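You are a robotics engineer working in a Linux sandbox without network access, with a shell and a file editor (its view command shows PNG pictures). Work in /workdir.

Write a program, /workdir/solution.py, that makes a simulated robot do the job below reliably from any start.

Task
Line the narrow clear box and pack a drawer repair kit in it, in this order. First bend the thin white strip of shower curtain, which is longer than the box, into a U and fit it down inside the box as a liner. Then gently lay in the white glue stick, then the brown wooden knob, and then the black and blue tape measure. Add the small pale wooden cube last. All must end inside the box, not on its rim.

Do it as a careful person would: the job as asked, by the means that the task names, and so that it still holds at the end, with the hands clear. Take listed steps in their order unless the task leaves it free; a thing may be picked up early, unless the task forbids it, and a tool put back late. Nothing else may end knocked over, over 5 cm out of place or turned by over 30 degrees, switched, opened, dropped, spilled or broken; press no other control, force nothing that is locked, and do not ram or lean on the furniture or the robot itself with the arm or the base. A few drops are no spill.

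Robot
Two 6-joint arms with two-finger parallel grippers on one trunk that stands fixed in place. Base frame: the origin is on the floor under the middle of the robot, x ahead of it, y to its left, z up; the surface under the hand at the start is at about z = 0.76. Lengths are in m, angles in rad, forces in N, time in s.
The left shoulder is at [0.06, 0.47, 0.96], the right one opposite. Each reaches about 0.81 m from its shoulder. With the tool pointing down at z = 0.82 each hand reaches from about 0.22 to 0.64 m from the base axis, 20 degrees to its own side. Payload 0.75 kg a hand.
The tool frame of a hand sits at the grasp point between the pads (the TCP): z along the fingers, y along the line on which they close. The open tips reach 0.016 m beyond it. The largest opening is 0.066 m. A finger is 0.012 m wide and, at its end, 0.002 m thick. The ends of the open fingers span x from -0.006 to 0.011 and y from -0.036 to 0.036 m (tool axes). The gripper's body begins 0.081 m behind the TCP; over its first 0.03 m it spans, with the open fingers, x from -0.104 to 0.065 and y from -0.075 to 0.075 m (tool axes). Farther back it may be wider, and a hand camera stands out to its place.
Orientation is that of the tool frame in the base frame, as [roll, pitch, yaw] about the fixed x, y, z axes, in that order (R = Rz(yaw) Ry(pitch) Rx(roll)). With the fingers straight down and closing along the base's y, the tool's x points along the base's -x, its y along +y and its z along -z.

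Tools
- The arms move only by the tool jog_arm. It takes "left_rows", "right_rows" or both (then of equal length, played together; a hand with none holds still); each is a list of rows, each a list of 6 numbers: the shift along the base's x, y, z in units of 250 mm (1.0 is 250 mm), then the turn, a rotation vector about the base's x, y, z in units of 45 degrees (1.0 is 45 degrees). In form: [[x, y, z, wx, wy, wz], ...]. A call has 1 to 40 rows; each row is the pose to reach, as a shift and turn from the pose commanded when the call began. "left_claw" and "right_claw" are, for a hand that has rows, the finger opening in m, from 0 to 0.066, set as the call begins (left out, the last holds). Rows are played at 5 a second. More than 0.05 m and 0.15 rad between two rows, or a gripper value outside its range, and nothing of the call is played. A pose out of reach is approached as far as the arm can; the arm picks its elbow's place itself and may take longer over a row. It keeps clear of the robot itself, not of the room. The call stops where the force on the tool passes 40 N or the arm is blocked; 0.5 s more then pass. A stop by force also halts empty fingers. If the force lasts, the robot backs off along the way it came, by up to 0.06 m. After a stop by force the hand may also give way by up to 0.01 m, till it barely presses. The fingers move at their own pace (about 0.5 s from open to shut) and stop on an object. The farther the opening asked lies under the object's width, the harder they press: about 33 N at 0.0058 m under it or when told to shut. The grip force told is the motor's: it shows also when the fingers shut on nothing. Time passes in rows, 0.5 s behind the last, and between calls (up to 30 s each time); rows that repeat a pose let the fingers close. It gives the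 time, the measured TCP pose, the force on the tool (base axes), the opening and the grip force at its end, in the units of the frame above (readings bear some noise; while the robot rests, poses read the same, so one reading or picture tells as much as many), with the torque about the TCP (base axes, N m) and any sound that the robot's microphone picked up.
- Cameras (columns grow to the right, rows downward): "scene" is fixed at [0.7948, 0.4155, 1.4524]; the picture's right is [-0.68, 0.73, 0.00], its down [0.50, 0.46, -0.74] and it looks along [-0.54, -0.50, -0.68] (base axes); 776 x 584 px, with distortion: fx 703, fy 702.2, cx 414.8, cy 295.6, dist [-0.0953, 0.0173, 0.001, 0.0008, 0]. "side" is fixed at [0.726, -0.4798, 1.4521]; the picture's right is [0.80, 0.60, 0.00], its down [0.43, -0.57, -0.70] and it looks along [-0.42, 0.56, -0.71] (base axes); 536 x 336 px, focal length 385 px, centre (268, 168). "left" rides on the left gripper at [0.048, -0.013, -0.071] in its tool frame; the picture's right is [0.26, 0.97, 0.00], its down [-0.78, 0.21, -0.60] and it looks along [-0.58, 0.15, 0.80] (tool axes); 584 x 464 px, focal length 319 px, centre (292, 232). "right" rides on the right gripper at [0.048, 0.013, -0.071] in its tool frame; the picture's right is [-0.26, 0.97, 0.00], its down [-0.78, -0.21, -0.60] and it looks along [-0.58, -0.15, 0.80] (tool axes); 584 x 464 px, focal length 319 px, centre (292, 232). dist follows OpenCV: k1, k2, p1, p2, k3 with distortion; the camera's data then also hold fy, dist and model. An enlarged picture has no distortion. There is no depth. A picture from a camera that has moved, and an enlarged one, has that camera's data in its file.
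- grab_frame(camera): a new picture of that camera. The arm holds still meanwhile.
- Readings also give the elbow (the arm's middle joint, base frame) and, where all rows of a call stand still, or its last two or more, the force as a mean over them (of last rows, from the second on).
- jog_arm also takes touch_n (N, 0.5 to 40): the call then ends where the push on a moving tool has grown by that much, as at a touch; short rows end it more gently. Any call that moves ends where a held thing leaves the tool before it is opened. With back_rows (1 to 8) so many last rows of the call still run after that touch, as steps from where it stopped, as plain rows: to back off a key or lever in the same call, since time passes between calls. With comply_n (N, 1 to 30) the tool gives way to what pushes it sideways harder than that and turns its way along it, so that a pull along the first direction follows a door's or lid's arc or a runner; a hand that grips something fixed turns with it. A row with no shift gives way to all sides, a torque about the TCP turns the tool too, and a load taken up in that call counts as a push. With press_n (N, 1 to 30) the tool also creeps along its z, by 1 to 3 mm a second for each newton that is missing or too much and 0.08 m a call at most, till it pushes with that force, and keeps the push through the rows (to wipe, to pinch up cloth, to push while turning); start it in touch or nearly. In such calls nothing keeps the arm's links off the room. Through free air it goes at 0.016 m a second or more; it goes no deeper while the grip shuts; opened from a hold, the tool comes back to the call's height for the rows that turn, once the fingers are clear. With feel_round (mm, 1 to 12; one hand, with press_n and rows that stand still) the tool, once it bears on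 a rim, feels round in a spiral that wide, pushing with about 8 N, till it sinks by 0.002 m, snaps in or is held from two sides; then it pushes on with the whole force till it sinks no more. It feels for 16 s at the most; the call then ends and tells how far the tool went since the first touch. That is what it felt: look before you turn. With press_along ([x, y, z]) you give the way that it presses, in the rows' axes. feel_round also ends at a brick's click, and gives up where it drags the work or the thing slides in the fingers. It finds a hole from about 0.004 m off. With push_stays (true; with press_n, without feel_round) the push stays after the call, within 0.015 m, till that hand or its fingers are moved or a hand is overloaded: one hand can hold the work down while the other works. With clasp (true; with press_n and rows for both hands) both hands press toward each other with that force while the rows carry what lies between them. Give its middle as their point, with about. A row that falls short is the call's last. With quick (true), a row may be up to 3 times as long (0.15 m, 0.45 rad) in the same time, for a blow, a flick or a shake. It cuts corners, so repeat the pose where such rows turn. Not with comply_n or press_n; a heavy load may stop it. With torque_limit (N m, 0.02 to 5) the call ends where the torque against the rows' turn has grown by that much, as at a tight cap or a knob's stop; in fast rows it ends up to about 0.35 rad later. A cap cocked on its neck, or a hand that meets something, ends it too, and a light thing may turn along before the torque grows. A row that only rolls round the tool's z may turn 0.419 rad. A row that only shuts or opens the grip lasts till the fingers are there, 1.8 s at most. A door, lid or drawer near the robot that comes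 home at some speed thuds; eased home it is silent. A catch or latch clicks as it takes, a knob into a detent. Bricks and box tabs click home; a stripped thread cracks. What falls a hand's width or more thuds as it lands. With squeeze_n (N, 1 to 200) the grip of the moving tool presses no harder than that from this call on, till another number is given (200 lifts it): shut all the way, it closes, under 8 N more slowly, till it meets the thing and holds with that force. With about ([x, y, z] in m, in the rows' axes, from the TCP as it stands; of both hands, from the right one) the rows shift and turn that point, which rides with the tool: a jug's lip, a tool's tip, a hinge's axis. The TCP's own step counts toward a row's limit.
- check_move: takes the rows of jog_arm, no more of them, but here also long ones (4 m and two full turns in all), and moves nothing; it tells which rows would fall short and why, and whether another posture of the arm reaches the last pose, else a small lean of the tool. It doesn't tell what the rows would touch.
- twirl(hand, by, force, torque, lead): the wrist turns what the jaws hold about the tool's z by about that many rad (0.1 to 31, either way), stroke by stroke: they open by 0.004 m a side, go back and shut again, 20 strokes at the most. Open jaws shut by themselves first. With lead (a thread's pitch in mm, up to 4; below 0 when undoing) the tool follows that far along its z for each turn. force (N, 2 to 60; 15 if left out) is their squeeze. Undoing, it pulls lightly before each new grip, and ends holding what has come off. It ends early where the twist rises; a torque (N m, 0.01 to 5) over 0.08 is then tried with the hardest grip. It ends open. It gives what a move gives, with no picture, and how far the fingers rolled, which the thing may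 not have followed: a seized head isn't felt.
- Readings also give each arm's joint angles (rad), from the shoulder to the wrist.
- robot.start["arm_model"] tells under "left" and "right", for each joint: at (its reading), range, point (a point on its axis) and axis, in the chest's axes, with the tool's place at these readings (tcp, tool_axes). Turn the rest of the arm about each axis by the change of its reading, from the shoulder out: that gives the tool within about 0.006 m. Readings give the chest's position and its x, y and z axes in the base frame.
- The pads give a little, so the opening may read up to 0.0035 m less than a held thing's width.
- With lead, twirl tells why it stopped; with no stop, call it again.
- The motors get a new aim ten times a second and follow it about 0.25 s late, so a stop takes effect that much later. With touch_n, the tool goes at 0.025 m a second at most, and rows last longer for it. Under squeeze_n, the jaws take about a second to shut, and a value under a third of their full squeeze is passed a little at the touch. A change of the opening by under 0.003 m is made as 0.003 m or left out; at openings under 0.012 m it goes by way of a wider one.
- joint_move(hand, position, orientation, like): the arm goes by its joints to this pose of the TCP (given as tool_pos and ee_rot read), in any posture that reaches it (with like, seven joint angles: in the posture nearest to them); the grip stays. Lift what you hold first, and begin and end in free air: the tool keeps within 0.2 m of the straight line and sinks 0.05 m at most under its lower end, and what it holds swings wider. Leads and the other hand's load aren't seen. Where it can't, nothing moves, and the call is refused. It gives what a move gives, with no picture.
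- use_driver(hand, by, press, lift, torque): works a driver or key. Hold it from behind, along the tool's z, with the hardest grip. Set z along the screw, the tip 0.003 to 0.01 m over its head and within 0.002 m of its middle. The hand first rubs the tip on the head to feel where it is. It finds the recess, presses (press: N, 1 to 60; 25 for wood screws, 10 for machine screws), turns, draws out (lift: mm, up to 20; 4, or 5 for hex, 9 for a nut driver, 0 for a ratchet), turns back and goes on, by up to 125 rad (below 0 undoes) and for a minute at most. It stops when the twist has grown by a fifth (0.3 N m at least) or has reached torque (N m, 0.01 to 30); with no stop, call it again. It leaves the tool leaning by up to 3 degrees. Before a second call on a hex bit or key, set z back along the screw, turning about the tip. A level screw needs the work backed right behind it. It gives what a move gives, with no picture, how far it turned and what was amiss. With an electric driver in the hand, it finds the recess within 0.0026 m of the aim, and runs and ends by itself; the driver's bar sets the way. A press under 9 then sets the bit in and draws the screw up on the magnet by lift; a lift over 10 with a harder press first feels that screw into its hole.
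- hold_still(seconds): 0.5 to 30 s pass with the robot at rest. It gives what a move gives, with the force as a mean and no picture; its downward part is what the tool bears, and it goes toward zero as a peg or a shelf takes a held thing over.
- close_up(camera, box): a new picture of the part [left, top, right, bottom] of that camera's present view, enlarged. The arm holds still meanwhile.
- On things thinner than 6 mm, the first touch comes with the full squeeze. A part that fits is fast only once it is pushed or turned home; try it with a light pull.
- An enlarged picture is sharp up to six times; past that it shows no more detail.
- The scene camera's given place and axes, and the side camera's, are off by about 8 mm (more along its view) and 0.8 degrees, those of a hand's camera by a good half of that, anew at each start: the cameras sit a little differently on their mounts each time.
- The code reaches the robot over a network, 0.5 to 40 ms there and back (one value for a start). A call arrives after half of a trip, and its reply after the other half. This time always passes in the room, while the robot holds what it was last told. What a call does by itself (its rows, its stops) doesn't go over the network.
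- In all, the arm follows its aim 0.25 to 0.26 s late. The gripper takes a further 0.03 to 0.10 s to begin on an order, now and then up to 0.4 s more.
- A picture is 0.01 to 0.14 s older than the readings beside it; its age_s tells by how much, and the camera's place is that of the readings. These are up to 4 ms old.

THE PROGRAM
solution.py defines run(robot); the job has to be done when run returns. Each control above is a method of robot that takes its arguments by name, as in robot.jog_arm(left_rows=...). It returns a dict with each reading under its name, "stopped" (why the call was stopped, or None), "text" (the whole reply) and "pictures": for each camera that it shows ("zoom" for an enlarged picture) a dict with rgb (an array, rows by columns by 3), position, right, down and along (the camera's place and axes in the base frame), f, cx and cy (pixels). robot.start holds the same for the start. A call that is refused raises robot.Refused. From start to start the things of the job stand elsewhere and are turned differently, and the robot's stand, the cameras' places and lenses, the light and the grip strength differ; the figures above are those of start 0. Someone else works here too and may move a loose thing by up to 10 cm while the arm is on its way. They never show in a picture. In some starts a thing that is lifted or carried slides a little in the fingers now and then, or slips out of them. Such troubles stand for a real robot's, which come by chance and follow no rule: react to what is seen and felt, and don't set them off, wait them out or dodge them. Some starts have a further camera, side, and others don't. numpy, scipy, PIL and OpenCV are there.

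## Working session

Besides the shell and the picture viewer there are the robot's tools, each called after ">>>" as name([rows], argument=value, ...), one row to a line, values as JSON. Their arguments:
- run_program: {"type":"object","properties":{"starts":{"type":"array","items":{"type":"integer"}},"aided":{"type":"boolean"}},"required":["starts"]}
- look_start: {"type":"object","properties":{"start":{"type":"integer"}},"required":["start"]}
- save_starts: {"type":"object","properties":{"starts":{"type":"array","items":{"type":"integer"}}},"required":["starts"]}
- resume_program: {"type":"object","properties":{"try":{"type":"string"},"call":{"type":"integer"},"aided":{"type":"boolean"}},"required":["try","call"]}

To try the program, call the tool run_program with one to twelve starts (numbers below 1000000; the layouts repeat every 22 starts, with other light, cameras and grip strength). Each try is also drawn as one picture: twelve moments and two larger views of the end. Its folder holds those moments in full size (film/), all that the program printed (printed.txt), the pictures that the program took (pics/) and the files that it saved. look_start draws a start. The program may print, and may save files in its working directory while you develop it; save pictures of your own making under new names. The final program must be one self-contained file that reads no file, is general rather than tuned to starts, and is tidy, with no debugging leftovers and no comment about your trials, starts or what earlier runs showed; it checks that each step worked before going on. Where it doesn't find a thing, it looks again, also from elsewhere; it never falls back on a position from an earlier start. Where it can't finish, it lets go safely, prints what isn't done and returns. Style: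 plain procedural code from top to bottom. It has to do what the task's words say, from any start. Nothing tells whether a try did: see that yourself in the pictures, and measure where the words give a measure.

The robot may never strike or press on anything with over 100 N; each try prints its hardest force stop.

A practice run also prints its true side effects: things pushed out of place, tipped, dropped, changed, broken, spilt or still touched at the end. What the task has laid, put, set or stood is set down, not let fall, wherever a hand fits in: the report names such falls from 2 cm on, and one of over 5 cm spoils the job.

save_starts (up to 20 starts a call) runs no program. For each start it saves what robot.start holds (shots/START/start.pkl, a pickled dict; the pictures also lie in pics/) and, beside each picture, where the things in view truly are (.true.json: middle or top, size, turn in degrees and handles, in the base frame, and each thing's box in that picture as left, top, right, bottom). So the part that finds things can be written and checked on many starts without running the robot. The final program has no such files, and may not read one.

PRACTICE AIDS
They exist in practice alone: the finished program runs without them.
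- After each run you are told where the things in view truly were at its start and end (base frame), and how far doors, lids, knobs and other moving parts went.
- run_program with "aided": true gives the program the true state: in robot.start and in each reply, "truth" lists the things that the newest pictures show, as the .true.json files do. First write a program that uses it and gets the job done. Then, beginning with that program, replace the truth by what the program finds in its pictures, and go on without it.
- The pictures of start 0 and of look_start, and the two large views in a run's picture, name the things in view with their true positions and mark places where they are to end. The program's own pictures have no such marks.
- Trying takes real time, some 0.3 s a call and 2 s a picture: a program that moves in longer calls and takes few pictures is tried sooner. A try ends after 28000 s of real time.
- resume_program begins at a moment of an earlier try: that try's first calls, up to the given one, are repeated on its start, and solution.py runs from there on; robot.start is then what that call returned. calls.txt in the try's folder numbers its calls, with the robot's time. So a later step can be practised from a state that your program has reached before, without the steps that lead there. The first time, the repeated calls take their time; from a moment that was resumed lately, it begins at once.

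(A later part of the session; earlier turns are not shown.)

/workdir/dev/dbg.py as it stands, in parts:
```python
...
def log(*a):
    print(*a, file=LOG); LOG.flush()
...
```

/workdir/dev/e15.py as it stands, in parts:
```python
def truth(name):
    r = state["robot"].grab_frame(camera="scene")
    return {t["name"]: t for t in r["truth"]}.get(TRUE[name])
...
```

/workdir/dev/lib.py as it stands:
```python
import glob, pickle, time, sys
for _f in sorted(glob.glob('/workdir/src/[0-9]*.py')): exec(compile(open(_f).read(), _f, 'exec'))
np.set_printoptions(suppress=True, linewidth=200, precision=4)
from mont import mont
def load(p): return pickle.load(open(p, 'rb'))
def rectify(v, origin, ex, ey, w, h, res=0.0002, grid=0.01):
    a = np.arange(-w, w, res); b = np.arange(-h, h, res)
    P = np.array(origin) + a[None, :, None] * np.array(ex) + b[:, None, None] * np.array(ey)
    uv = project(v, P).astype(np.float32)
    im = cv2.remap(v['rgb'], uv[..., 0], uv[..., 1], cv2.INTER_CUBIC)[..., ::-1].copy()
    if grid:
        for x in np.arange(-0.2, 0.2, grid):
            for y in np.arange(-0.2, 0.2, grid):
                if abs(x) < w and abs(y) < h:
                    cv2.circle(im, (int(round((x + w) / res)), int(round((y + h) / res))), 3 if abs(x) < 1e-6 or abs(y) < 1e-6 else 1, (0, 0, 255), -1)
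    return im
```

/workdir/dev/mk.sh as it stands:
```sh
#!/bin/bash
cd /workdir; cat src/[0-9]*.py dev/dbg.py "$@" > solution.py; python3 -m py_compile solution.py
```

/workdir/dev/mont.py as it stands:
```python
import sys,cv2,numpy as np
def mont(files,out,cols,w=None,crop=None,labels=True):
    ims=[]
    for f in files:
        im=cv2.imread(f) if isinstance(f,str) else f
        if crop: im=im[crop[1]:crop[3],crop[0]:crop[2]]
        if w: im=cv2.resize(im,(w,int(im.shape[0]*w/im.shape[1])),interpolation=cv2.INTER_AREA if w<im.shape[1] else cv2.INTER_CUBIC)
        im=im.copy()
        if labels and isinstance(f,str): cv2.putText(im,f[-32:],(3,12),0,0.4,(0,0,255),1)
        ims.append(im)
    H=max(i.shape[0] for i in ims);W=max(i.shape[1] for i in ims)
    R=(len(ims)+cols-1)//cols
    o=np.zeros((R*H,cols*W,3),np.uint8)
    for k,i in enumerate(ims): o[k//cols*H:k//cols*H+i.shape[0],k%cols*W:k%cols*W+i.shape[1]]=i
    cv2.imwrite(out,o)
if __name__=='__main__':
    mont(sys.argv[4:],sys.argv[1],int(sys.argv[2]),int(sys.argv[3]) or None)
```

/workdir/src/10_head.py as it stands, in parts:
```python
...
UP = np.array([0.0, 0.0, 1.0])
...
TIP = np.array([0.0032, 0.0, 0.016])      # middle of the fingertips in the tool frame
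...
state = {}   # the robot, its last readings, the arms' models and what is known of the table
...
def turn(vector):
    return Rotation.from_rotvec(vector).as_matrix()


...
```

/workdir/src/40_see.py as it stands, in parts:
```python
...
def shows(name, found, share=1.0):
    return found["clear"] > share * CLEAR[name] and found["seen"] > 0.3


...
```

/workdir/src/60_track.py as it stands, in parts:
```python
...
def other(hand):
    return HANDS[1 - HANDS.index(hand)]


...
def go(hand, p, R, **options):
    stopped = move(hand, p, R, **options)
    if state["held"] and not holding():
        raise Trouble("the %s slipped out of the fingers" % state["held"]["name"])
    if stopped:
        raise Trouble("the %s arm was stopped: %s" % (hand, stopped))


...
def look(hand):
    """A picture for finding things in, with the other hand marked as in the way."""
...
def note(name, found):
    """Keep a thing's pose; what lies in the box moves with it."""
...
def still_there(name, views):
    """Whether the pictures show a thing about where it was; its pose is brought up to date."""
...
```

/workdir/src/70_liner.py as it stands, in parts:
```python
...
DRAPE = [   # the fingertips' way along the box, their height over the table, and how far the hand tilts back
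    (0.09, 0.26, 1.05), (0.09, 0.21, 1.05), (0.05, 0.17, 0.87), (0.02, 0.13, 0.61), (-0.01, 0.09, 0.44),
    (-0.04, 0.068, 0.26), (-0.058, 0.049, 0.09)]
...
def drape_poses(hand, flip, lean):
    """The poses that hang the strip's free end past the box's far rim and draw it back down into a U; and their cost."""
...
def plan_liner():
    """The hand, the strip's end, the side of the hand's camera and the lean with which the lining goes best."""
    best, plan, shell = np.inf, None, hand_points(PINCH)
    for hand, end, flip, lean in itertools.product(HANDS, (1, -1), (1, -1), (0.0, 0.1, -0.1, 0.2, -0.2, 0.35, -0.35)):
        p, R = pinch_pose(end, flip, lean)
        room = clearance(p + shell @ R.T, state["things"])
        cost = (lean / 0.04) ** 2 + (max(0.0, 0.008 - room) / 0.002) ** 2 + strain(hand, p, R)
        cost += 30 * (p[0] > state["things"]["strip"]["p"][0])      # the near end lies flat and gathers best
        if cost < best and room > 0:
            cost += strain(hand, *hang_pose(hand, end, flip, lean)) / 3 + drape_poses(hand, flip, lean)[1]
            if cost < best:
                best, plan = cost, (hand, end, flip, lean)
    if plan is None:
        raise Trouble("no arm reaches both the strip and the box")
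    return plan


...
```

View /workdir/runs/025_start8/film.png

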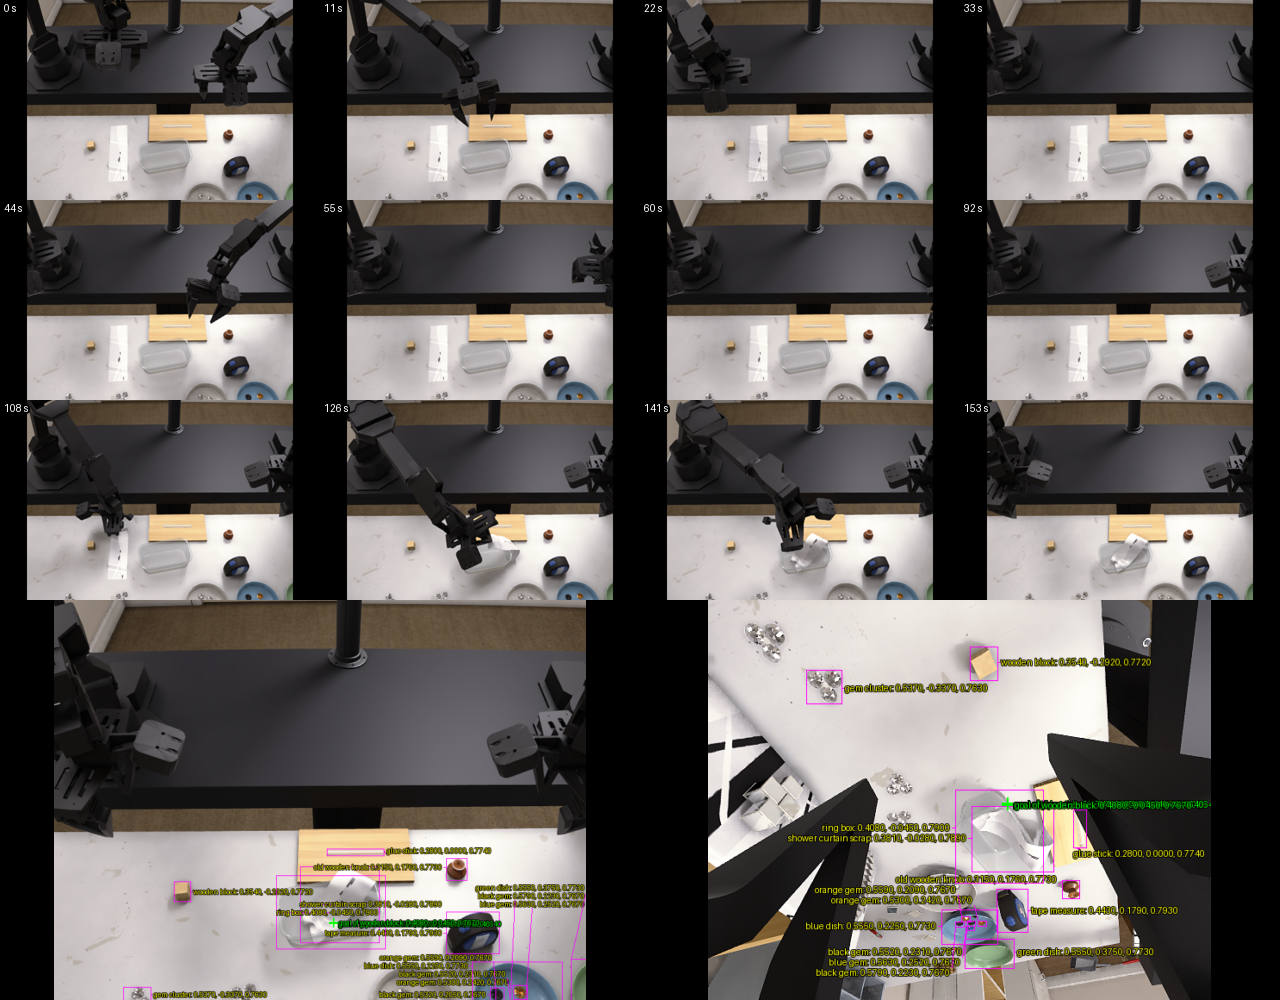

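```bash
cd /workdir; python3 - <<'E'
p='src/70_liner.py'; s=open(p).read()
s=s.replace("(0.0, 0.1, -0.1, 0.2, -0.2, 0.35, -0.35))","(0.35, 0.5, 0.25, 0.65, -0.35))")
s=s.replace("cost = (lean / 0.04) ** 2 +","cost = ((lean - 0.35) / 0.1) ** 2 +")
open(p,'w').write(s)
p='src/40_see.py'; s=open(p).read()
s=s.replace('found["seen"] > 0.3\n','found["seen"] > 0.2\n')
open(p,'w').write(s)
E
cat > dev/e18.py <<'E'
def pack(name):
    pass
def packing_cost(l): return 0
def arc(r):
    return [(0.09, 0.26, 1.05), (0.09, 0.061 + r + 0.012, 1.05)] + [(0.078 - r * np.sin(a), 0.061 + r * np.cos(a), t) for a, t in ((0.3, 0.87), (0.65, 0.7), (1.0, 0.5), (1.3, 0.3))] + [(-0.058, 0.049, 0.09)]
def drape(hand, flip, lean):
    for r in RS:
        DRAPE[:] = arc(r); log("VARIANT", r)
        for k in range(len(DRAPE)):
            poses, cost = drape_poses(hand, flip, lean)
            go(hand, *poses[k], step=0.02 if k == 0 else 0.009, within=0.003 if k in (0, 4, 6) else None)
            if k in (0, 3, 4, 5, 6):
                v = look(other(hand))
                if k == 4 and not still_there("box", [v]): return False
        if r != RS[-1]:
            p, R = poses[-1]
            go(hand, p + 0.06 * UP, R, step=0.012)
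            go(hand, poses[-2][0] + 0.19 * UP, poses[-2][1], step=0.02)
    return True
RS = [0.13, 0.145, 0.12, 0.135]
E
dev/mk.sh dev/e18.py
cat > dev/t9.py <<'E'
from lib import *
for d in sorted(glob.glob('/workdir/runs/'+sys.argv[1])):
    print(d[-11:]); o=''
    for f in sorted(glob.glob(d+'/v*.pkl')):
        v=load(f); T=v['truth']
        if v['cur']=='strip' and (v['held'] or 'strip' not in v['things']) and 'ring box' in T and 'shower curtain scrap' in T and (v['held'] or v['hand']=='left'):
            b=T['ring box']; B=turn(np.radians(b['yaw']%180)*UP); c=(np.array(T['shower curtain scrap']['own_corners'])-[*b['centre'][:2],0.76])@B*1e3
            p,R,g=v['tools']['right']; ob=v['things']['box']; tip=(p+R@TIP-ob['p'])@ob['R']*1e3*([1,1,1] if ob['R'][1,0]>0 else [-1,-1,1])
            if not v['held'] or abs(tip[1])<30:
                e=c[3]-c[2]; m=c[2:].mean(0)
                if tip[2]>240: o+='\n'
                o+=' %s|%d,%d,%d t%d'%(f[-6:-4],*m,np.degrees(np.arctan2(e[0],e[1])))
                if not v['held']: o+=' HELD END %s top %s'%(c[:2].round(0).astype(int).tolist(),T['shower curtain scrap']['top_z'])
    print(o)
E
```

```text
(no output)
```

>>> run_program(starts=[2,4,8,10,14,16,20], aided=true)

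```text
start 2: the program ran to its end; ended at 241 s after 166 calls; force stops 0; side effects: none; picture: runs/026_start2/film.png
truly, at the start (base frame, m): shower curtain scrap middle [0.37, -0.2, 0.761], its own corners [[0.264, -0.178, 0.76], [0.268, -0.238, 0.76], [0.476, -0.222, 0.76], [0.472, -0.162, 0.76]], 100% lying open; ring box top [0.407, 0.002, 0.764], turned -97.0 degrees; glue stick middle [0.28, 0.0, 0.774], turned 0.0 degrees; old wooden knob middle [0.307, 0.18, 0.773], turned 177.0 degrees; tape measure middle [0.407, 0.311, 0.793], turned 20.0 degrees; wooden block middle [0.342, -0.266, 0.772], turned 161.0 degrees; ring box middle [0.407, 0.002, 0.79], turned -97.0 degrees; trial board middle [0.28, 0.0, 0.764], turned -90.0 degrees; gem cluster middle [0.524, -0.178, 0.763], turned -15.0 degrees; gem cluster middle [0.552, -0.116, 0.763], turned -70.0 degrees; clear gem middle [0.528, 0.063, 0.767], turned -137.0 degrees; clear gem middle [0.536, 0.088, 0.767], turned 155.0 degrees; black gem middle [0.532, 0.205, 0.767], turned 67.0 degrees; white dish middle [0.555, 0.075, 0.773], turned -90.0 degrees; clear gem middle [0.549, 0.047, 0.767], turned -8.0 degrees; clear gem middle [0.557, 0.071, 0.767], turned -133.0 degrees
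truly, at the end (base frame, m): shower curtain scrap middle [0.362, -0.187, 0.761], its own corners [[0.268, -0.184, 0.771], [0.267, -0.225, 0.761], [0.469, -0.197, 0.76], [0.457, -0.138, 0.76]], 97% lying open; ring box top [0.407, 0.002, 0.764], turned -97.0 degrees; glue stick middle [0.28, 0.0, 0.774], turned 0.0 degrees; old wooden knob middle [0.307, 0.18, 0.773], turned 177.0 degrees; tape measure middle [0.407, 0.311, 0.793], turned 20.0 degrees; wooden block middle [0.342, -0.266, 0.772], turned 161.0 degrees; ring box middle [0.407, 0.002, 0.79], turned -97.0 degrees; trial board middle [0.28, 0.0, 0.764], turned -90.0 degrees; gem cluster middle [0.524, -0.178, 0.763], turned -15.0 degrees; gem cluster middle [0.537, -0.337, 0.763], turned 40.0 degrees; gem cluster middle [0.552, -0.116, 0.763], turned -70.0 degrees; gem cluster middle [0.562, -0.395, 0.763], turned -82.0 degrees; green dish middle [0.555, 0.375, 0.773], turned -90.0 degrees; orange gem middle [0.53, 0.242, 0.767], turned 91.0 degrees; black gem middle [0.532, 0.205, 0.767], turned 67.0 degrees; black gem middle [0.552, 0.231, 0.767], turned -136.0 degrees

    raise Trouble("the strip could not be taken")
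<run_path>.Trouble: the strip could not be taken

start 4: the program ran to its end; ended at 263 s after 217 calls; force stops 0; side effects: none; picture: runs/026_start4/film.png
truly, at the start (base frame, m): shower curtain scrap middle [0.42, -0.25, 0.761], its own corners [[0.313, -0.228, 0.76], [0.318, -0.288, 0.76], [0.526, -0.272, 0.76], [0.522, -0.212, 0.76]], 100% lying open; ring box top [0.45, -0.05, 0.764], turned -90.0 degrees; glue stick middle [0.33, -0.05, 0.774], turned 0.0 degrees; old wooden knob middle [0.356, 0.239, 0.773], turned 145.0 degrees; tape measure middle [0.447, 0.085, 0.793], turned 90.0 degrees; wooden block middle [0.446, -0.483, 0.772], turned -96.0 degrees; ring box middle [0.45, -0.05, 0.79], turned -90.0 degrees; gem cluster middle [0.574, -0.228, 0.763], turned -15.0 degrees; trial board middle [0.33, -0.05, 0.764], turned -90.0 degrees; gem cluster middle [0.602, -0.166, 0.763], turned -70.0 degrees; gem cluster middle [0.587, -0.387, 0.763], turned 40.0 degrees; gem cluster middle [0.612, -0.446, 0.763], turned -82.0 degrees; clear gem middle [0.578, 0.013, 0.767], turned -137.0 degrees; clear gem middle [0.599, -0.003, 0.767], turned -8.0 degrees; clear gem middle [0.607, 0.021, 0.767], turned -133.0 degrees; clear gem middle [0.586, 0.038, 0.767], turned 154.0 degrees
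truly, at the end (base frame, m): shower curtain scrap middle [0.455, -0.081, 0.781], its own corners [[0.416, -0.105, 0.764], [0.434, -0.125, 0.784], [0.417, -0.104, 0.764], [0.416, -0.044, 0.764]], 40% lying open; ring box top [0.449, -0.054, 0.764], turned -89.0 degrees; glue stick middle [0.33, -0.05, 0.774], turned 0.0 degrees; old wooden knob middle [0.356, 0.239, 0.773], turned 145.0 degrees; tape measure middle [0.447, 0.085, 0.793], turned 90.0 degrees; wooden block middle [0.446, -0.483, 0.772], turned -96.0 degrees; ring box middle [0.449, -0.054, 0.79], turned -89.0 degrees; gem cluster middle [0.587, -0.387, 0.763], turned 40.0 degrees; orange gem middle [0.58, 0.192, 0.767], turned 91.0 degrees; gem cluster middle [0.574, -0.228, 0.763], turned -15.0 degrees; black gem middle [0.582, 0.155, 0.767], turned 67.0 degrees; black gem middle [0.602, 0.181, 0.767], turned -136.0 degrees; blue dish middle [0.605, 0.175, 0.773], turned -90.0 degrees; blue gem middle [0.613, 0.202, 0.767], turned -90.0 degrees; green dish middle [0.605, 0.325, 0.773], turned -90.0 degrees; orange gem middle [0.609, 0.159, 0.767], turned -83.0 degrees

start 8: the program ran to its end; ended at 152 s after 121 calls; force stops 0; side effects: none; picture: runs/026_start8/film.png
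truly, at the start (base frame, m): shower curtain scrap middle [0.37, -0.2, 0.761], its own corners [[0.264, -0.178, 0.76], [0.268, -0.238, 0.76], [0.476, -0.222, 0.76], [0.472, -0.162, 0.76]], 100% lying open; ring box top [0.408, -0.045, 0.764], turned 100.0 degrees; glue stick middle [0.28, 0.0, 0.774], turned 0.0 degrees; old wooden knob middle [0.315, 0.176, 0.773], turned 58.0 degrees; tape measure middle [0.443, 0.179, 0.793], turned -78.0 degrees; wooden block middle [0.354, -0.292, 0.772], turned 98.0 degrees; ring box middle [0.408, -0.045, 0.79], turned 100.0 degrees; trial board middle [0.28, 0.0, 0.764], turned -90.0 degrees; clear gem middle [0.528, 0.063, 0.767], turned -137.0 degrees; clear gem middle [0.536, 0.088, 0.767], turned 155.0 degrees; white dish middle [0.555, 0.075, 0.773], turned -90.0 degrees; clear gem middle [0.549, 0.047, 0.767], turned -8.0 degrees; clear gem middle [0.557, 0.071, 0.767], turned -133.0 degrees; black gem middle [0.532, 0.205, 0.767], turned 67.0 degrees; clear gem middle [0.564, 0.093, 0.767], turned -67.0 degrees; orange gem middle [0.53, 0.242, 0.767], turned 91.0 degrees
truly, at the end (base frame, m): shower curtain scrap middle [0.432, -0.038, 0.785], its own corners [[0.37, -0.031, 0.782], [0.379, -0.072, 0.769], [0.474, -0.059, 0.763], [0.467, 0.001, 0.768]], 48% lying open; ring box top [0.408, -0.045, 0.764], turned 100.0 degrees; glue stick middle [0.28, 0.0, 0.774], turned 0.0 degrees; old wooden knob middle [0.315, 0.176, 0.773], turned 58.0 degrees; tape measure middle [0.443, 0.179, 0.793], turned -78.0 degrees; wooden block middle [0.354, -0.292, 0.772], turned 98.0 degrees; ring box middle [0.408, -0.045, 0.79], turned 100.0 degrees; trial board middle [0.28, 0.0, 0.764], turned -90.0 degrees; gem cluster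 middle [0.552, -0.116, 0.763], turned -70.0 degrees; gem cluster middle [0.524, -0.178, 0.763], turned -15.0 degrees; clear gem middle [0.528, 0.063, 0.767], turned -137.0 degrees; clear gem middle [0.549, 0.047, 0.767], turned -8.0 degrees; clear gem middle [0.536, 0.088, 0.767], turned 155.0 degrees; white dish middle [0.555, 0.075, 0.773], turned -90.0 degrees; clear gem middle [0.557, 0.071, 0.767], turned -133.0 degrees; clear gem middle [0.564, 0.093, 0.767], turned -67.0 degrees
t of the fingers" % state["held"]["name"])
<run_path>.Trouble: the strip slipped out of the fingers

start 10: the program ran to its end; ended at 215 s after 182 calls; force stops 0; side effects: none; picture: runs/026_start10/film.png
truly, at the start (base frame, m): shower curtain scrap middle [0.37, -0.2, 0.761], its own corners [[0.264, -0.178, 0.76], [0.268, -0.238, 0.76], [0.476, -0.222, 0.76], [0.472, -0.162, 0.76]], 100% lying open; ring box top [0.415, -0.02, 0.764], turned -76.0 degrees; glue stick middle [0.28, 0.0, 0.774], turned 0.0 degrees; old wooden knob middle [0.333, 0.202, 0.773], turned -175.0 degrees; tape measure middle [0.332, 0.273, 0.793], turned 48.0 degrees; wooden block middle [0.274, -0.264, 0.772], turned 139.0 degrees; ring box middle [0.415, -0.02, 0.79], turned -76.0 degrees; trial board middle [0.28, 0.0, 0.764], turned -90.0 degrees; black gem middle [0.532, 0.205, 0.767], turned 67.0 degrees; orange gem middle [0.53, 0.242, 0.767], turned 91.0 degrees; clear gem middle [0.536, 0.088, 0.767], turned 154.0 degrees; blue dish middle [0.555, 0.225, 0.773], turned -90.0 degrees; black gem middle [0.552, 0.231, 0.767], turned -136.0 degrees; orange gem middle [0.559, 0.209, 0.767], turned -83.0 degrees; clear gem middle [0.528, 0.063, 0.767], turned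 -137.0 degrees; gem cluster middle [0.524, -0.178, 0.763], turned -15.0 degrees
truly, at the end (base frame, m): shower curtain scrap middle [0.457, -0.026, 0.789], its own corners [[0.391, -0.057, 0.764], [0.414, -0.087, 0.78], [0.531, -0.013, 0.76], [0.502, 0.04, 0.76]], 66% lying open; ring box top [0.415, -0.021, 0.764], turned -77.0 degrees; glue stick middle [0.28, 0.0, 0.774], turned 0.0 degrees; old wooden knob middle [0.333, 0.202, 0.773], turned -175.0 degrees; tape measure middle [0.332, 0.273, 0.793], turned 48.0 degrees; wooden block middle [0.274, -0.264, 0.772], turned 139.0 degrees; ring box middle [0.415, -0.021, 0.79], turned -77.0 degrees; orange gem middle [0.53, 0.242, 0.767], turned 91.0 degrees; black gem middle [0.532, 0.205, 0.767], turned 67.0 degrees; black gem middle [0.552, 0.231, 0.767], turned -136.0 degrees; blue dish middle [0.555, 0.225, 0.773], turned -90.0 degrees; blue gem middle [0.563, 0.252, 0.767], turned -90.0 degrees; orange gem middle [0.559, 0.209, 0.767], turned -83.0 degrees; gem cluster middle [0.537, -0.337, 0.763], turned 40.0 degrees; black gem middle [0.579, 0.223, 0.767], turned 165.0 degrees; gem cluster middle [0.524, -0.178, 0.763], turned -15.0 degrees

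start 14: the program ran to its end; ended at 398 s after 338 calls; force stops 0; side effects: none; picture: runs/026_start14/film.png
truly, at the start (base frame, m): shower curtain scrap middle [0.37, -0.15, 0.761], its own corners [[0.264, -0.128, 0.76], [0.268, -0.188, 0.76], [0.476, -0.172, 0.76], [0.472, -0.112, 0.76]], 100% lying open; ring box top [0.414, 0.043, 0.764], turned -78.0 degrees; glue stick middle [0.28, 0.05, 0.774], turned 0.0 degrees; old wooden knob middle [0.367, 0.25, 0.773], turned 97.0 degrees; tape measure middle [0.36, 0.33, 0.793], turned 142.0 degrees; wooden block middle [0.392, -0.39, 0.772], turned 124.0 degrees; ring box middle [0.414, 0.043, 0.79], turned -78.0 degrees; trial board middle [0.28, 0.05, 0.764], turned -90.0 degrees; gem cluster middle [0.524, -0.128, 0.763], turned -15.0 degrees; gem cluster middle [0.552, -0.066, 0.763], turned -70.0 degrees; gem cluster middle [0.537, -0.287, 0.763], turned 40.0 degrees; clear gem middle [0.528, 0.113, 0.767], turned -137.0 degrees; clear gem middle [0.549, 0.097, 0.767], turned -8.0 degrees; clear gem middle [0.536, 0.138, 0.767], turned 154.0 degrees; clear gem middle [0.557, 0.121, 0.767], turned -133.0 degrees; white dish middle [0.555, 0.125, 0.773], turned -90.0 degrees
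truly, at the end (base frame, m): shower curtain scrap middle [0.419, 0.023, 0.782], its own corners [[0.414, -0.037, 0.827], [0.454, -0.028, 0.827], [0.424, 0.109, 0.779], [0.375, 0.092, 0.781]], 69% lying open; ring box top [0.414, 0.041, 0.764], turned -79.0 degrees; glue stick middle [0.28, 0.05, 0.774], turned 0.0 degrees; old wooden knob middle [0.367, 0.25, 0.773], turned 97.0 degrees; tape measure middle [0.36, 0.33, 0.793], turned 142.0 degrees; wooden block middle [0.392, -0.39, 0.772], turned 124.0 degrees; ring box middle [0.414, 0.041, 0.79], turned -79.0 degrees; orange gem middle [0.53, 0.292, 0.767], turned 91.0 degrees; black gem middle [0.532, 0.255, 0.767], turned 67.0 degrees; black gem middle [0.552, 0.281, 0.767], turned -136.0 degrees; gem cluster middle [0.537, -0.287, 0.763], turned 40.0 degrees; blue dish middle [0.555, 0.275, 0.773], turned -90.0 degrees; blue gem middle [0.563, 0.302, 0.767], turned -90.0 degrees; orange gem middle [0.559, 0.259, 0.767], turned -83.0 degrees; gem cluster middle [0.524, -0.128, 0.763], turned -15.0 degrees; black gem middle [0.579, 0.273, 0.767], turned 165.0 degrees
truly, parts that move: glue gun switch slides from 0 (shut) to 10 (open) mm: 0 at the start, 0 to 0 on the way, 0 at the end

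start 16: the program ran to its end; ended at 168 s after 135 calls; force stops 0; side effects: curtain scrap is still touched; picture: runs/026_start16/film.png
truly, at the start (base frame, m): shower curtain scrap middle [0.42, -0.15, 0.761], its own corners [[0.314, -0.128, 0.76], [0.318, -0.188, 0.76], [0.526, -0.172, 0.76], [0.522, -0.112, 0.76]], 100% lying open; ring box top [0.464, 0.084, 0.764], turned 84.0 degrees; glue stick middle [0.33, 0.05, 0.774], turned 0.0 degrees; old wooden knob middle [0.356, 0.228, 0.773], turned 144.0 degrees; tape measure middle [0.467, 0.341, 0.793], turned 160.0 degrees; wooden block middle [0.325, -0.266, 0.772], turned 86.0 degrees; ring box middle [0.464, 0.084, 0.79], turned 84.0 degrees; trial board middle [0.33, 0.05, 0.764], turned -90.0 degrees; gem cluster middle [0.574, -0.128, 0.763], turned -15.0 degrees; gem cluster middle [0.602, -0.066, 0.763], turned -70.0 degrees; gem cluster middle [0.587, -0.287, 0.763], turned 40.0 degrees; clear gem middle [0.578, 0.113, 0.767], turned -137.0 degrees; clear gem middle [0.599, 0.097, 0.767], turned -8.0 degrees; clear gem middle [0.586, 0.138, 0.767], turned 155.0 degrees; clear gem middle [0.607, 0.121, 0.767], turned -133.0 degrees; white dish middle [0.605, 0.125, 0.773], turned -90.0 degrees
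truly, at the end (base frame, m): shower curtain scrap middle [0.501, 0.07, 0.823], its own corners [[0.445, 0.016, 0.843], [0.492, 0.004, 0.864], [0.559, 0.124, 0.76], [0.517, 0.158, 0.783]], 66% lying open; ring box top [0.464, 0.083, 0.764], turned 83.0 degrees; glue stick middle [0.33, 0.05, 0.774], turned 0.0 degrees; old wooden knob middle [0.356, 0.228, 0.773], turned 144.0 degrees; tape measure middle [0.467, 0.341, 0.793], turned 160.0 degrees; wooden block middle [0.325, -0.266, 0.772], turned 86.0 degrees; ring box middle [0.464, 0.083, 0.79], turned 83.0 degrees; trial board middle [0.33, 0.05, 0.764], turned -90.0 degrees; clear gem middle [0.578, 0.113, 0.767], turned -137.0 degrees; clear gem middle [0.599, 0.097, 0.767], turned -8.0 degrees; gem cluster middle [0.602, -0.066, 0.763], turned -70.0 degrees; clear gem middle [0.586, 0.138, 0.767], turned 155.0 degrees; white dish middle [0.605, 0.125, 0.773], turned -90.0 degrees; clear gem middle [0.607, 0.121, 0.767], turned -133.0 degrees; gem cluster middle [0.574, -0.128, 0.763], turned -15.0 degrees; clear gem middle [0.614, 0.143, 0.767], turned -67.0 degrees
e is out of the %s arm's reach" % hand)
<run_path>.Trouble: a place is out of the right arm's reach

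start 20: the program ran to its end; ended at 207 s after 165 calls; force stops 0; side effects: curtain scrap is still touched; picture: runs/026_start20/film.png
truly, at the start (base frame, m): shower curtain scrap middle [0.42, -0.15, 0.761], its own corners [[0.314, -0.128, 0.76], [0.318, -0.188, 0.76], [0.526, -0.172, 0.76], [0.522, -0.112, 0.76]], 100% lying open; ring box top [0.45, 0.05, 0.764], turned -90.0 degrees; glue stick middle [0.33, 0.05, 0.774], turned 0.0 degrees; old wooden knob middle [0.487, 0.22, 0.773], turned 54.0 degrees; tape measure middle [0.43, 0.337, 0.793], turned -75.0 degrees; wooden block middle [0.352, -0.364, 0.772], turned -122.0 degrees; ring box middle [0.45, 0.05, 0.79], turned -90.0 degrees; trial board middle [0.33, 0.05, 0.764], turned -90.0 degrees; black gem middle [0.582, 0.255, 0.767], turned 67.0 degrees; orange gem middle [0.58, 0.292, 0.767], turned 91.0 degrees; black gem middle [0.602, 0.281, 0.767], turned -136.0 degrees; blue dish middle [0.605, 0.275, 0.773], turned -90.0 degrees; gem cluster middle [0.574, -0.128, 0.763], turned -15.0 degrees; orange gem middle [0.609, 0.259, 0.767], turned -83.0 degrees; clear gem middle [0.586, 0.138, 0.767], turned 155.0 degrees; blue gem middle [0.613, 0.302, 0.767], turned -90.0 degrees
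truly, at the end (base frame, m): shower curtain scrap middle [0.365, -0.214, 0.969], its own corners [[0.335, -0.228, 1.044], [0.376, -0.246, 1.034], [0.398, -0.212, 0.869], [0.338, -0.212, 0.867]], 14% lying open; ring box top [0.45, 0.05, 0.764], turned -90.0 degrees; glue stick middle [0.33, 0.05, 0.774], turned 0.0 degrees; old wooden knob middle [0.487, 0.22, 0.773], turned 54.0 degrees; tape measure middle [0.43, 0.337, 0.793], turned -75.0 degrees; wooden block middle [0.352, -0.364, 0.772], turned -122.0 degrees; ring box middle [0.45, 0.05, 0.79], turned -90.0 degrees; orange gem middle [0.58, 0.292, 0.767], turned 91.0 degrees; black gem middle [0.582, 0.255, 0.767], turned 67.0 degrees; black gem middle [0.602, 0.281, 0.767], turned -136.0 degrees; blue dish middle [0.605, 0.275, 0.773], turned -90.0 degrees; blue gem middle [0.613, 0.302, 0.767], turned -90.0 degrees; orange gem middle [0.609, 0.259, 0.767], turned -83.0 degrees; green dish middle [0.605, 0.425, 0.773], turned -90.0 degrees; black gem middle [0.629, 0.273, 0.767], turned 165.0 degrees; clear gem middle [0.586, 0.138, 0.767], turned 155.0 degrees
truly, parts that move: glue gun switch slides from 0 (shut) to 10 (open) mm: 0 at the start, 0 to 0 on the way, 0 at the end
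rouble("the box does not stay in its place")
<run_path>.Trouble: the box does not stay in its place
```

```bash
cd /workdir/dev; python3 t9.py '026*' | cut -c1-190; grep -c PINCH_STRIP ../runs/026*/log.txt;  grep -E "STOP|Trouble" ../runs/026*/log.txt | cut -c1-170
```

```text
026_start10

 03|97,-23,92 t20 04|74,-42,15 t42 05|77,-48,16 t36 06|77,-48,14 t34 07|87,-50,34 t33
 08|103,-19,91 t19 09|72,-51,34 t41 10|34,-62,11 t59 11|44,-74,5 t39 12|34,-92,1 t48
 13|98,-26,92 t30 14|69,-44,8 t46 15|54,-80,3 t47 16|64,-88,1 t43 17|45,-83,3 t43
 18|97,-23,91 t29 19|58,-56,21 t50 20|35,-77,3 t48 21|41,-91,1 t48 22|38,-91,1 t48 24|10,-106,0 t74 HELD END [[-30, 31, 4], [-64, 16, 20]] top 0.822
026_start14

 03|97,-25,96 t17 04|79,-39,22 t41 05|82,-46,22 t33 06|85,-46,26 t29 07|92,-46,47 t24
 08|96,-19,92 t17 09|77,-48,39 t39 10|14,0,4 t-6 11|28,3,4 t-5 12|57,3,14 t-6
 13|97,-18,92 t15 14|85,-31,14 t40 15|89,-36,15 t31
 19|94,-17,88 t16 20|81,-38,21 t40 21|87,-44,26 t31 22|90,-44,28 t29 23|62,1,45 t-2
 24|96,-12,86 t19 25|81,-46,43 t35 26|19,0,4 t-9 27|33,3,4 t-5 28|60,3,20 t-7
 29|97,-11,89 t16 30|88,-30,14 t40 31|91,-34,18 t30
 35|97,-9,90 t15 36|85,-36,23 t39 37|87,-44,29 t32 38|90,-43,28 t30 39|63,-1,46 t2
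 40|96,-10,90 t16 41|-14,-8,6 t32 42|-37,10,4 t37 43|-38,10,4 t38 44|-8,4,4 t9
 45|95,-8,97 t13 46|90,-17,16 t7 47|98,-17,20 t6 48|56,3,12 t-6 49|60,3,19 t-7
 50|95,-6,86 t11 51|99,-19,37 t6 52|39,-1,4 t-4 53|39,-2,4 t0 54|60,3,19 t-7 56|61,2,20 t-8 HELD END [[-77, 15, 67], [-75, -26, 67]] top 0.83
026_start16

 03|98,-19,90 t19 04|77,-41,19 t42 05|81,-47,19 t32
 09|99,-12,91 t19 10|81,-39,21 t39 11|84,-46,22 t31 12|86,-42,22 t26 13|90,-44,29 t27
/026_start2

026_start20

 03|107,-3,81 t0 04|92,-4,11 t0 05|99,0,14 t0
 09|107,-4,84 t2 10|91,-4,11 t0 11|104,0,23 t-2
 15|107,-2,84 t1 16|92,-4,11 t1 17|104,-1,23 t-1
/026_start4

 03|100,-14,95 t23 04|76,-40,15 t42 05|67,-61,10 t46
 08|95,-19,88 t32 09|69,-45,14 t44 10|34,-85,2 t57 11|49,-100,0 t48 12|46,-99,0 t45
 13|91,-14,92 t42 14|8,-50,14 t89 15|-15,-37,0 t93 16|-16,-35,0 t89 17|-16,-36,0 t89
 18|92,-14,89 t55 19|18,69,48 t89 20|-15,33,4 t90 21|-15,33,4 t90 22|-14,33,4 t89
 23|88,-11,92 t56 24|-7,-1,4 t68 25|-38,23,4 t77 26|-21,33,4 t89 27|-21,33,4 t89 29|-19,32,4 t90 HELD END [[-50, 34, 4], [-71, 16, 24]] top 0.821
/026_start8

 03|94,-20,92 t22 04|72,-44,20 t44 05|28,-79,3 t51 06|39,-83,2 t43 07|30,-73,7 t57
 08|89,-20,88 t41
../runs/026_start10/log.txt:1
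../runs/026_start14/log.txt:1
../runs/026_start16/log.txt:1
../runs/026_start2/log.txt:4
../runs/026_start20/log.txt:1
../runs/026_start4/log.txt:1
../runs/026_start8/log.txt:1
../runs/026_start16/log.txt:    raise Trouble("a place is out of the %s arm's reach" % hand)
../runs/026_start16/log.txt:<run_path>.Trouble: a place is out of the right arm's reach
../runs/026_start2/log.txt:    raise Trouble("the strip could not be taken")
../runs/026_start2/log.txt:<run_path>.Trouble: the strip could not be taken
../runs/026_start20/log.txt:    raise Trouble("the box does not stay in its place")
../runs/026_start20/log.txt:<run_path>.Trouble: the box does not stay in its place
../runs/026_start8/log.txt:STOP call 121 stopped in row 6 (right hand): the held thing left the tool; the commanded pose is now the measured one | right joints allow a tu
../runs/026_start8/log.txt:    raise Trouble("the %s slipped out of the fingers" % state["held"]["name"])
../runs/026_start8/log.txt:<run_path>.Trouble: the strip slipped out of the fingers
```

```bash
cd /workdir; grep -E "grip r 0.0000|fit strip" -A1 runs/026_start2/log.txt | grep -v "^--" | cut -c1-120 | head -24; grep -E "fit box|find box" runs/026_start20/log.txt runs/026_start14/log.txt | cut -c1-150
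cat > dev/e19.py <<'E'
def pack(name):
    pass
def packing_cost(l): return 0
def arc(r):
    return [(0.09, 0.26, 1.05), (0.09, 0.061 + r + 0.012, 1.05)] + [(0.078 - r * np.sin(a), 0.061 + r * np.cos(a), t) for a, t in ((0.3, 0.87), (0.65, 0.7), (1.0, 0.5), (1.3, 0.3))] + [(-0.058, 0.049, 0.09)]
OLD = list(DRAPE)
INS = [(0.03, 0.26, 0.8), (0.03, 0.19, 0.8), (0.01, 0.162, 0.7), (-0.02, 0.13, 0.55), (-0.045, 0.10, 0.4), (-0.056, 0.07, 0.25), (-0.054, 0.035, 0.1)]
def measure(hand):
    look(other(hand)); T = state["robot"].truth
    b = T['ring box']; B = turn(np.radians(b['yaw'] % 180) * UP); c = (np.array(T['shower curtain scrap']['own_corners']) - [*b['centre'][:2], 0.76]) @ B
    e = c[3] - c[2]; note("box", dict(p=np.r_[np.array(b['centre'][:2]) + OFF[0], state["table"]], R=B))
    return c[2:, 1].mean(), np.arctan2(e[0], e[1]), B[:, 1]
OFF = [None]
def drape(hand, flip, lean):
    look(other(hand)); OFF[0] = state["things"]["box"]["p"][:2] - state["robot"].truth['ring box']['centre'][:2]
    for path in (INS, arc(0.125), OLD, INS):
        DRAPE[:] = path; log("VARIANT")
        shift = 0
        for it in range(3):
            poses, cost = drape_poses(hand, flip, lean)
            go(hand, *poses[0], step=0.02, within=0.003)
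            off, tw, lat = measure(hand); log("MEASURE lean %.2f off %.0f twist %.0f" % (lean, off * 1e3, np.degrees(tw)), cost)
            if abs(tw) < 0.09 or it == 2: break
            new = np.clip(lean - 0.8 * tw, -0.1, 0.6)
            while drape_poses(hand, flip, new)[1] == np.inf: new += 0.05
            lean = new
        for k in range(len(DRAPE)):
            poses, cost = drape_poses(hand, flip, lean)
            go(hand, poses[k][0] - off * lat * min(1, (6 - k) / 4), poses[k][1], step=0.009, within=0.003 if k in (0, 4, 6) else None)
            if k in (3, 4, 5, 6): look(other(hand))
        COUNT2[0] += 1
        if COUNT2[0] < 4:
            p, R = poses[-1]
            go(hand, p + 0.06 * UP, R, step=0.012)
            go(hand, poses[-3][0] + 0.16 * UP, poses[-3][1], step=0.02)
    return True
COUNT2 = [0]
E
dev/mk.sh dev/e19.py
```

```text
  fit strip [1] [ 0.3643 -0.1986  0.7568] y4.5 moved [-1.7 -0.6  0. ] clear 0.78 seen 0.35
  move r [ 0.283 -0.205  0.032] err [-1.2 -1.   0.7] 0.2 F [0. 3. 5.] gap 0.0207 #79 
  fit strip [2] [ 0.3643 -0.1978  0.7568] y4.4 moved [0.  0.8 0. ] clear 0.74 seen 0.36
  move r [ 0.283 -0.204  0.017] err [ 0.2 -1.   0.4] 0.3 F [ 2.  3. -1.] gap 0.0207 #84 
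  grip r 0.0000 gap 0.0 #86
  move r [ 0.302 -0.203  0.067] err [0.9 3.  1. ] 0.2 F [-1. -0. -9.] gap 0.0 #87 
  fit strip [7] [ 0.3435 -0.189   0.7568] y11.9 moved [-14.4  -4.    0. ] clear 0.44 seen 0.38
  grip r 0.0200 gap 0.0196 #109
  fit strip [12] [ 0.3411 -0.1897  0.7568] y11.6 moved [-16.2  -4.    0. ] clear 0.44 seen 0.40
  grip r 0.0200 gap 0.0202 #130
  fit strip [17] [ 0.3384 -0.1897  0.7568] y11.8 moved [-18.8  -4.    0. ] clear 0.44 seen 0.42
  grip r 0.0200 gap 0.0202 #151
runs/026_start20/log.txt:find box 24 (array([0.4468, 0.0514, 0.7598]), np.float64(90.3), np.float64(0.93), np.float64(10.6))
runs/026_start20/log.txt:  fit box [5] [0.4392 0.0598 0.7598] y93.1 moved [-7.6  8.4  0. ] clear 0.68 seen 1.00
runs/026_start20/log.txt:find box 3 (array([0.4465, 0.0523, 0.7598]), np.float64(90.0), np.float64(0.82), np.float64(2.9))
runs/026_start20/log.txt:  fit box [11] [0.4404 0.0504 0.7598] y96.0 moved [-6.1 -1.9  0. ] clear 0.66 seen 1.00
runs/026_start20/log.txt:find box 3 (array([0.4467, 0.0517, 0.7598]), np.float64(90.4), np.float64(0.87), np.float64(2.8))
runs/026_start20/log.txt:  fit box [17] [0.4414 0.0494 0.7598] y97.0 moved [-5.3 -2.3  0. ] clear 0.66 seen 1.00
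runs/026_start20/log.txt:find box 3 (array([0.4465, 0.0518, 0.7598]), np.float64(89.9), np.float64(0.83), np.float64(2.8))
runs/026_start14/log.txt:find box 24 (array([0.413 , 0.044 , 0.7584]), np.float64(102.0), np.float64(0.96), np.float64(10.6))
runs/026_start14/log.txt:  fit box [5] [0.4132 0.0421 0.7584] y103.0 moved [ 0.2 -1.9  0. ] clear 0.65 seen 1.00
runs/026_start14/log.txt:  fit box [10] [0.4128 0.043  0.7584] y101.7 moved [-0.4  0.8  0. ] clear 0.82 seen 1.00
runs/026_start14/log.txt:  fit box [15] [0.4159 0.0415 0.7584] y96.3 moved [ 3.1 -1.5  0. ] clear 0.63 seen 1.00
runs/026_start14/log.txt:find box 3 (array([0.4126, 0.0436, 0.7584]), np.float64(101.7), np.float64(0.96), np.float64(2.8))
runs/026_start14/log.txt:  fit box [21] [0.4128 0.0427 0.7584] y102.6 moved [ 0.2 -0.9  0. ] clear 0.68 seen 1.00
runs/026_start14/log.txt:  fit box [26] [0.4128 0.0427 0.7584] y101.7 moved [0. 0. 0.] clear 0.82 seen 1.00
runs/026_start14/log.txt:  fit box [31] [0.4158 0.0427 0.7584] y97.7 moved [3. 0. 0.] clear 0.65 seen 1.00
runs/026_start14/log.txt:find box 3 (array([0.413 , 0.0436, 0.7584]), np.float64(102.0), np.float64(0.96), np.float64(2.8))
runs/026_start14/log.txt:  fit box [37] [0.4125 0.0432 0.7584] y103.1 moved [-0.5 -0.5  0. ] clear 0.66 seen 1.00
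runs/026_start14/log.txt:  fit box [42] [0.4125 0.0427 0.7584] y103.2 moved [ 0.  -0.4  0. ] clear 0.83 seen 1.00
runs/026_start14/log.txt:  fit box [47] [0.4134 0.0419 0.7584] y102.6 moved [ 0.9 -0.8  0. ] clear 0.72 seen 1.00
runs/026_start14/log.txt:  fit box [52] [0.4127 0.0428 0.7584] y101.8 moved [-0.7  0.9  0. ] clear 0.88 seen 1.00
runs/026_start14/log.txt:  fit box [55, 56] [0.4136 0.0424 0.7584] y101.7 moved [ 0.9 -0.5  0. ] clear 0.92 seen 2.00
```

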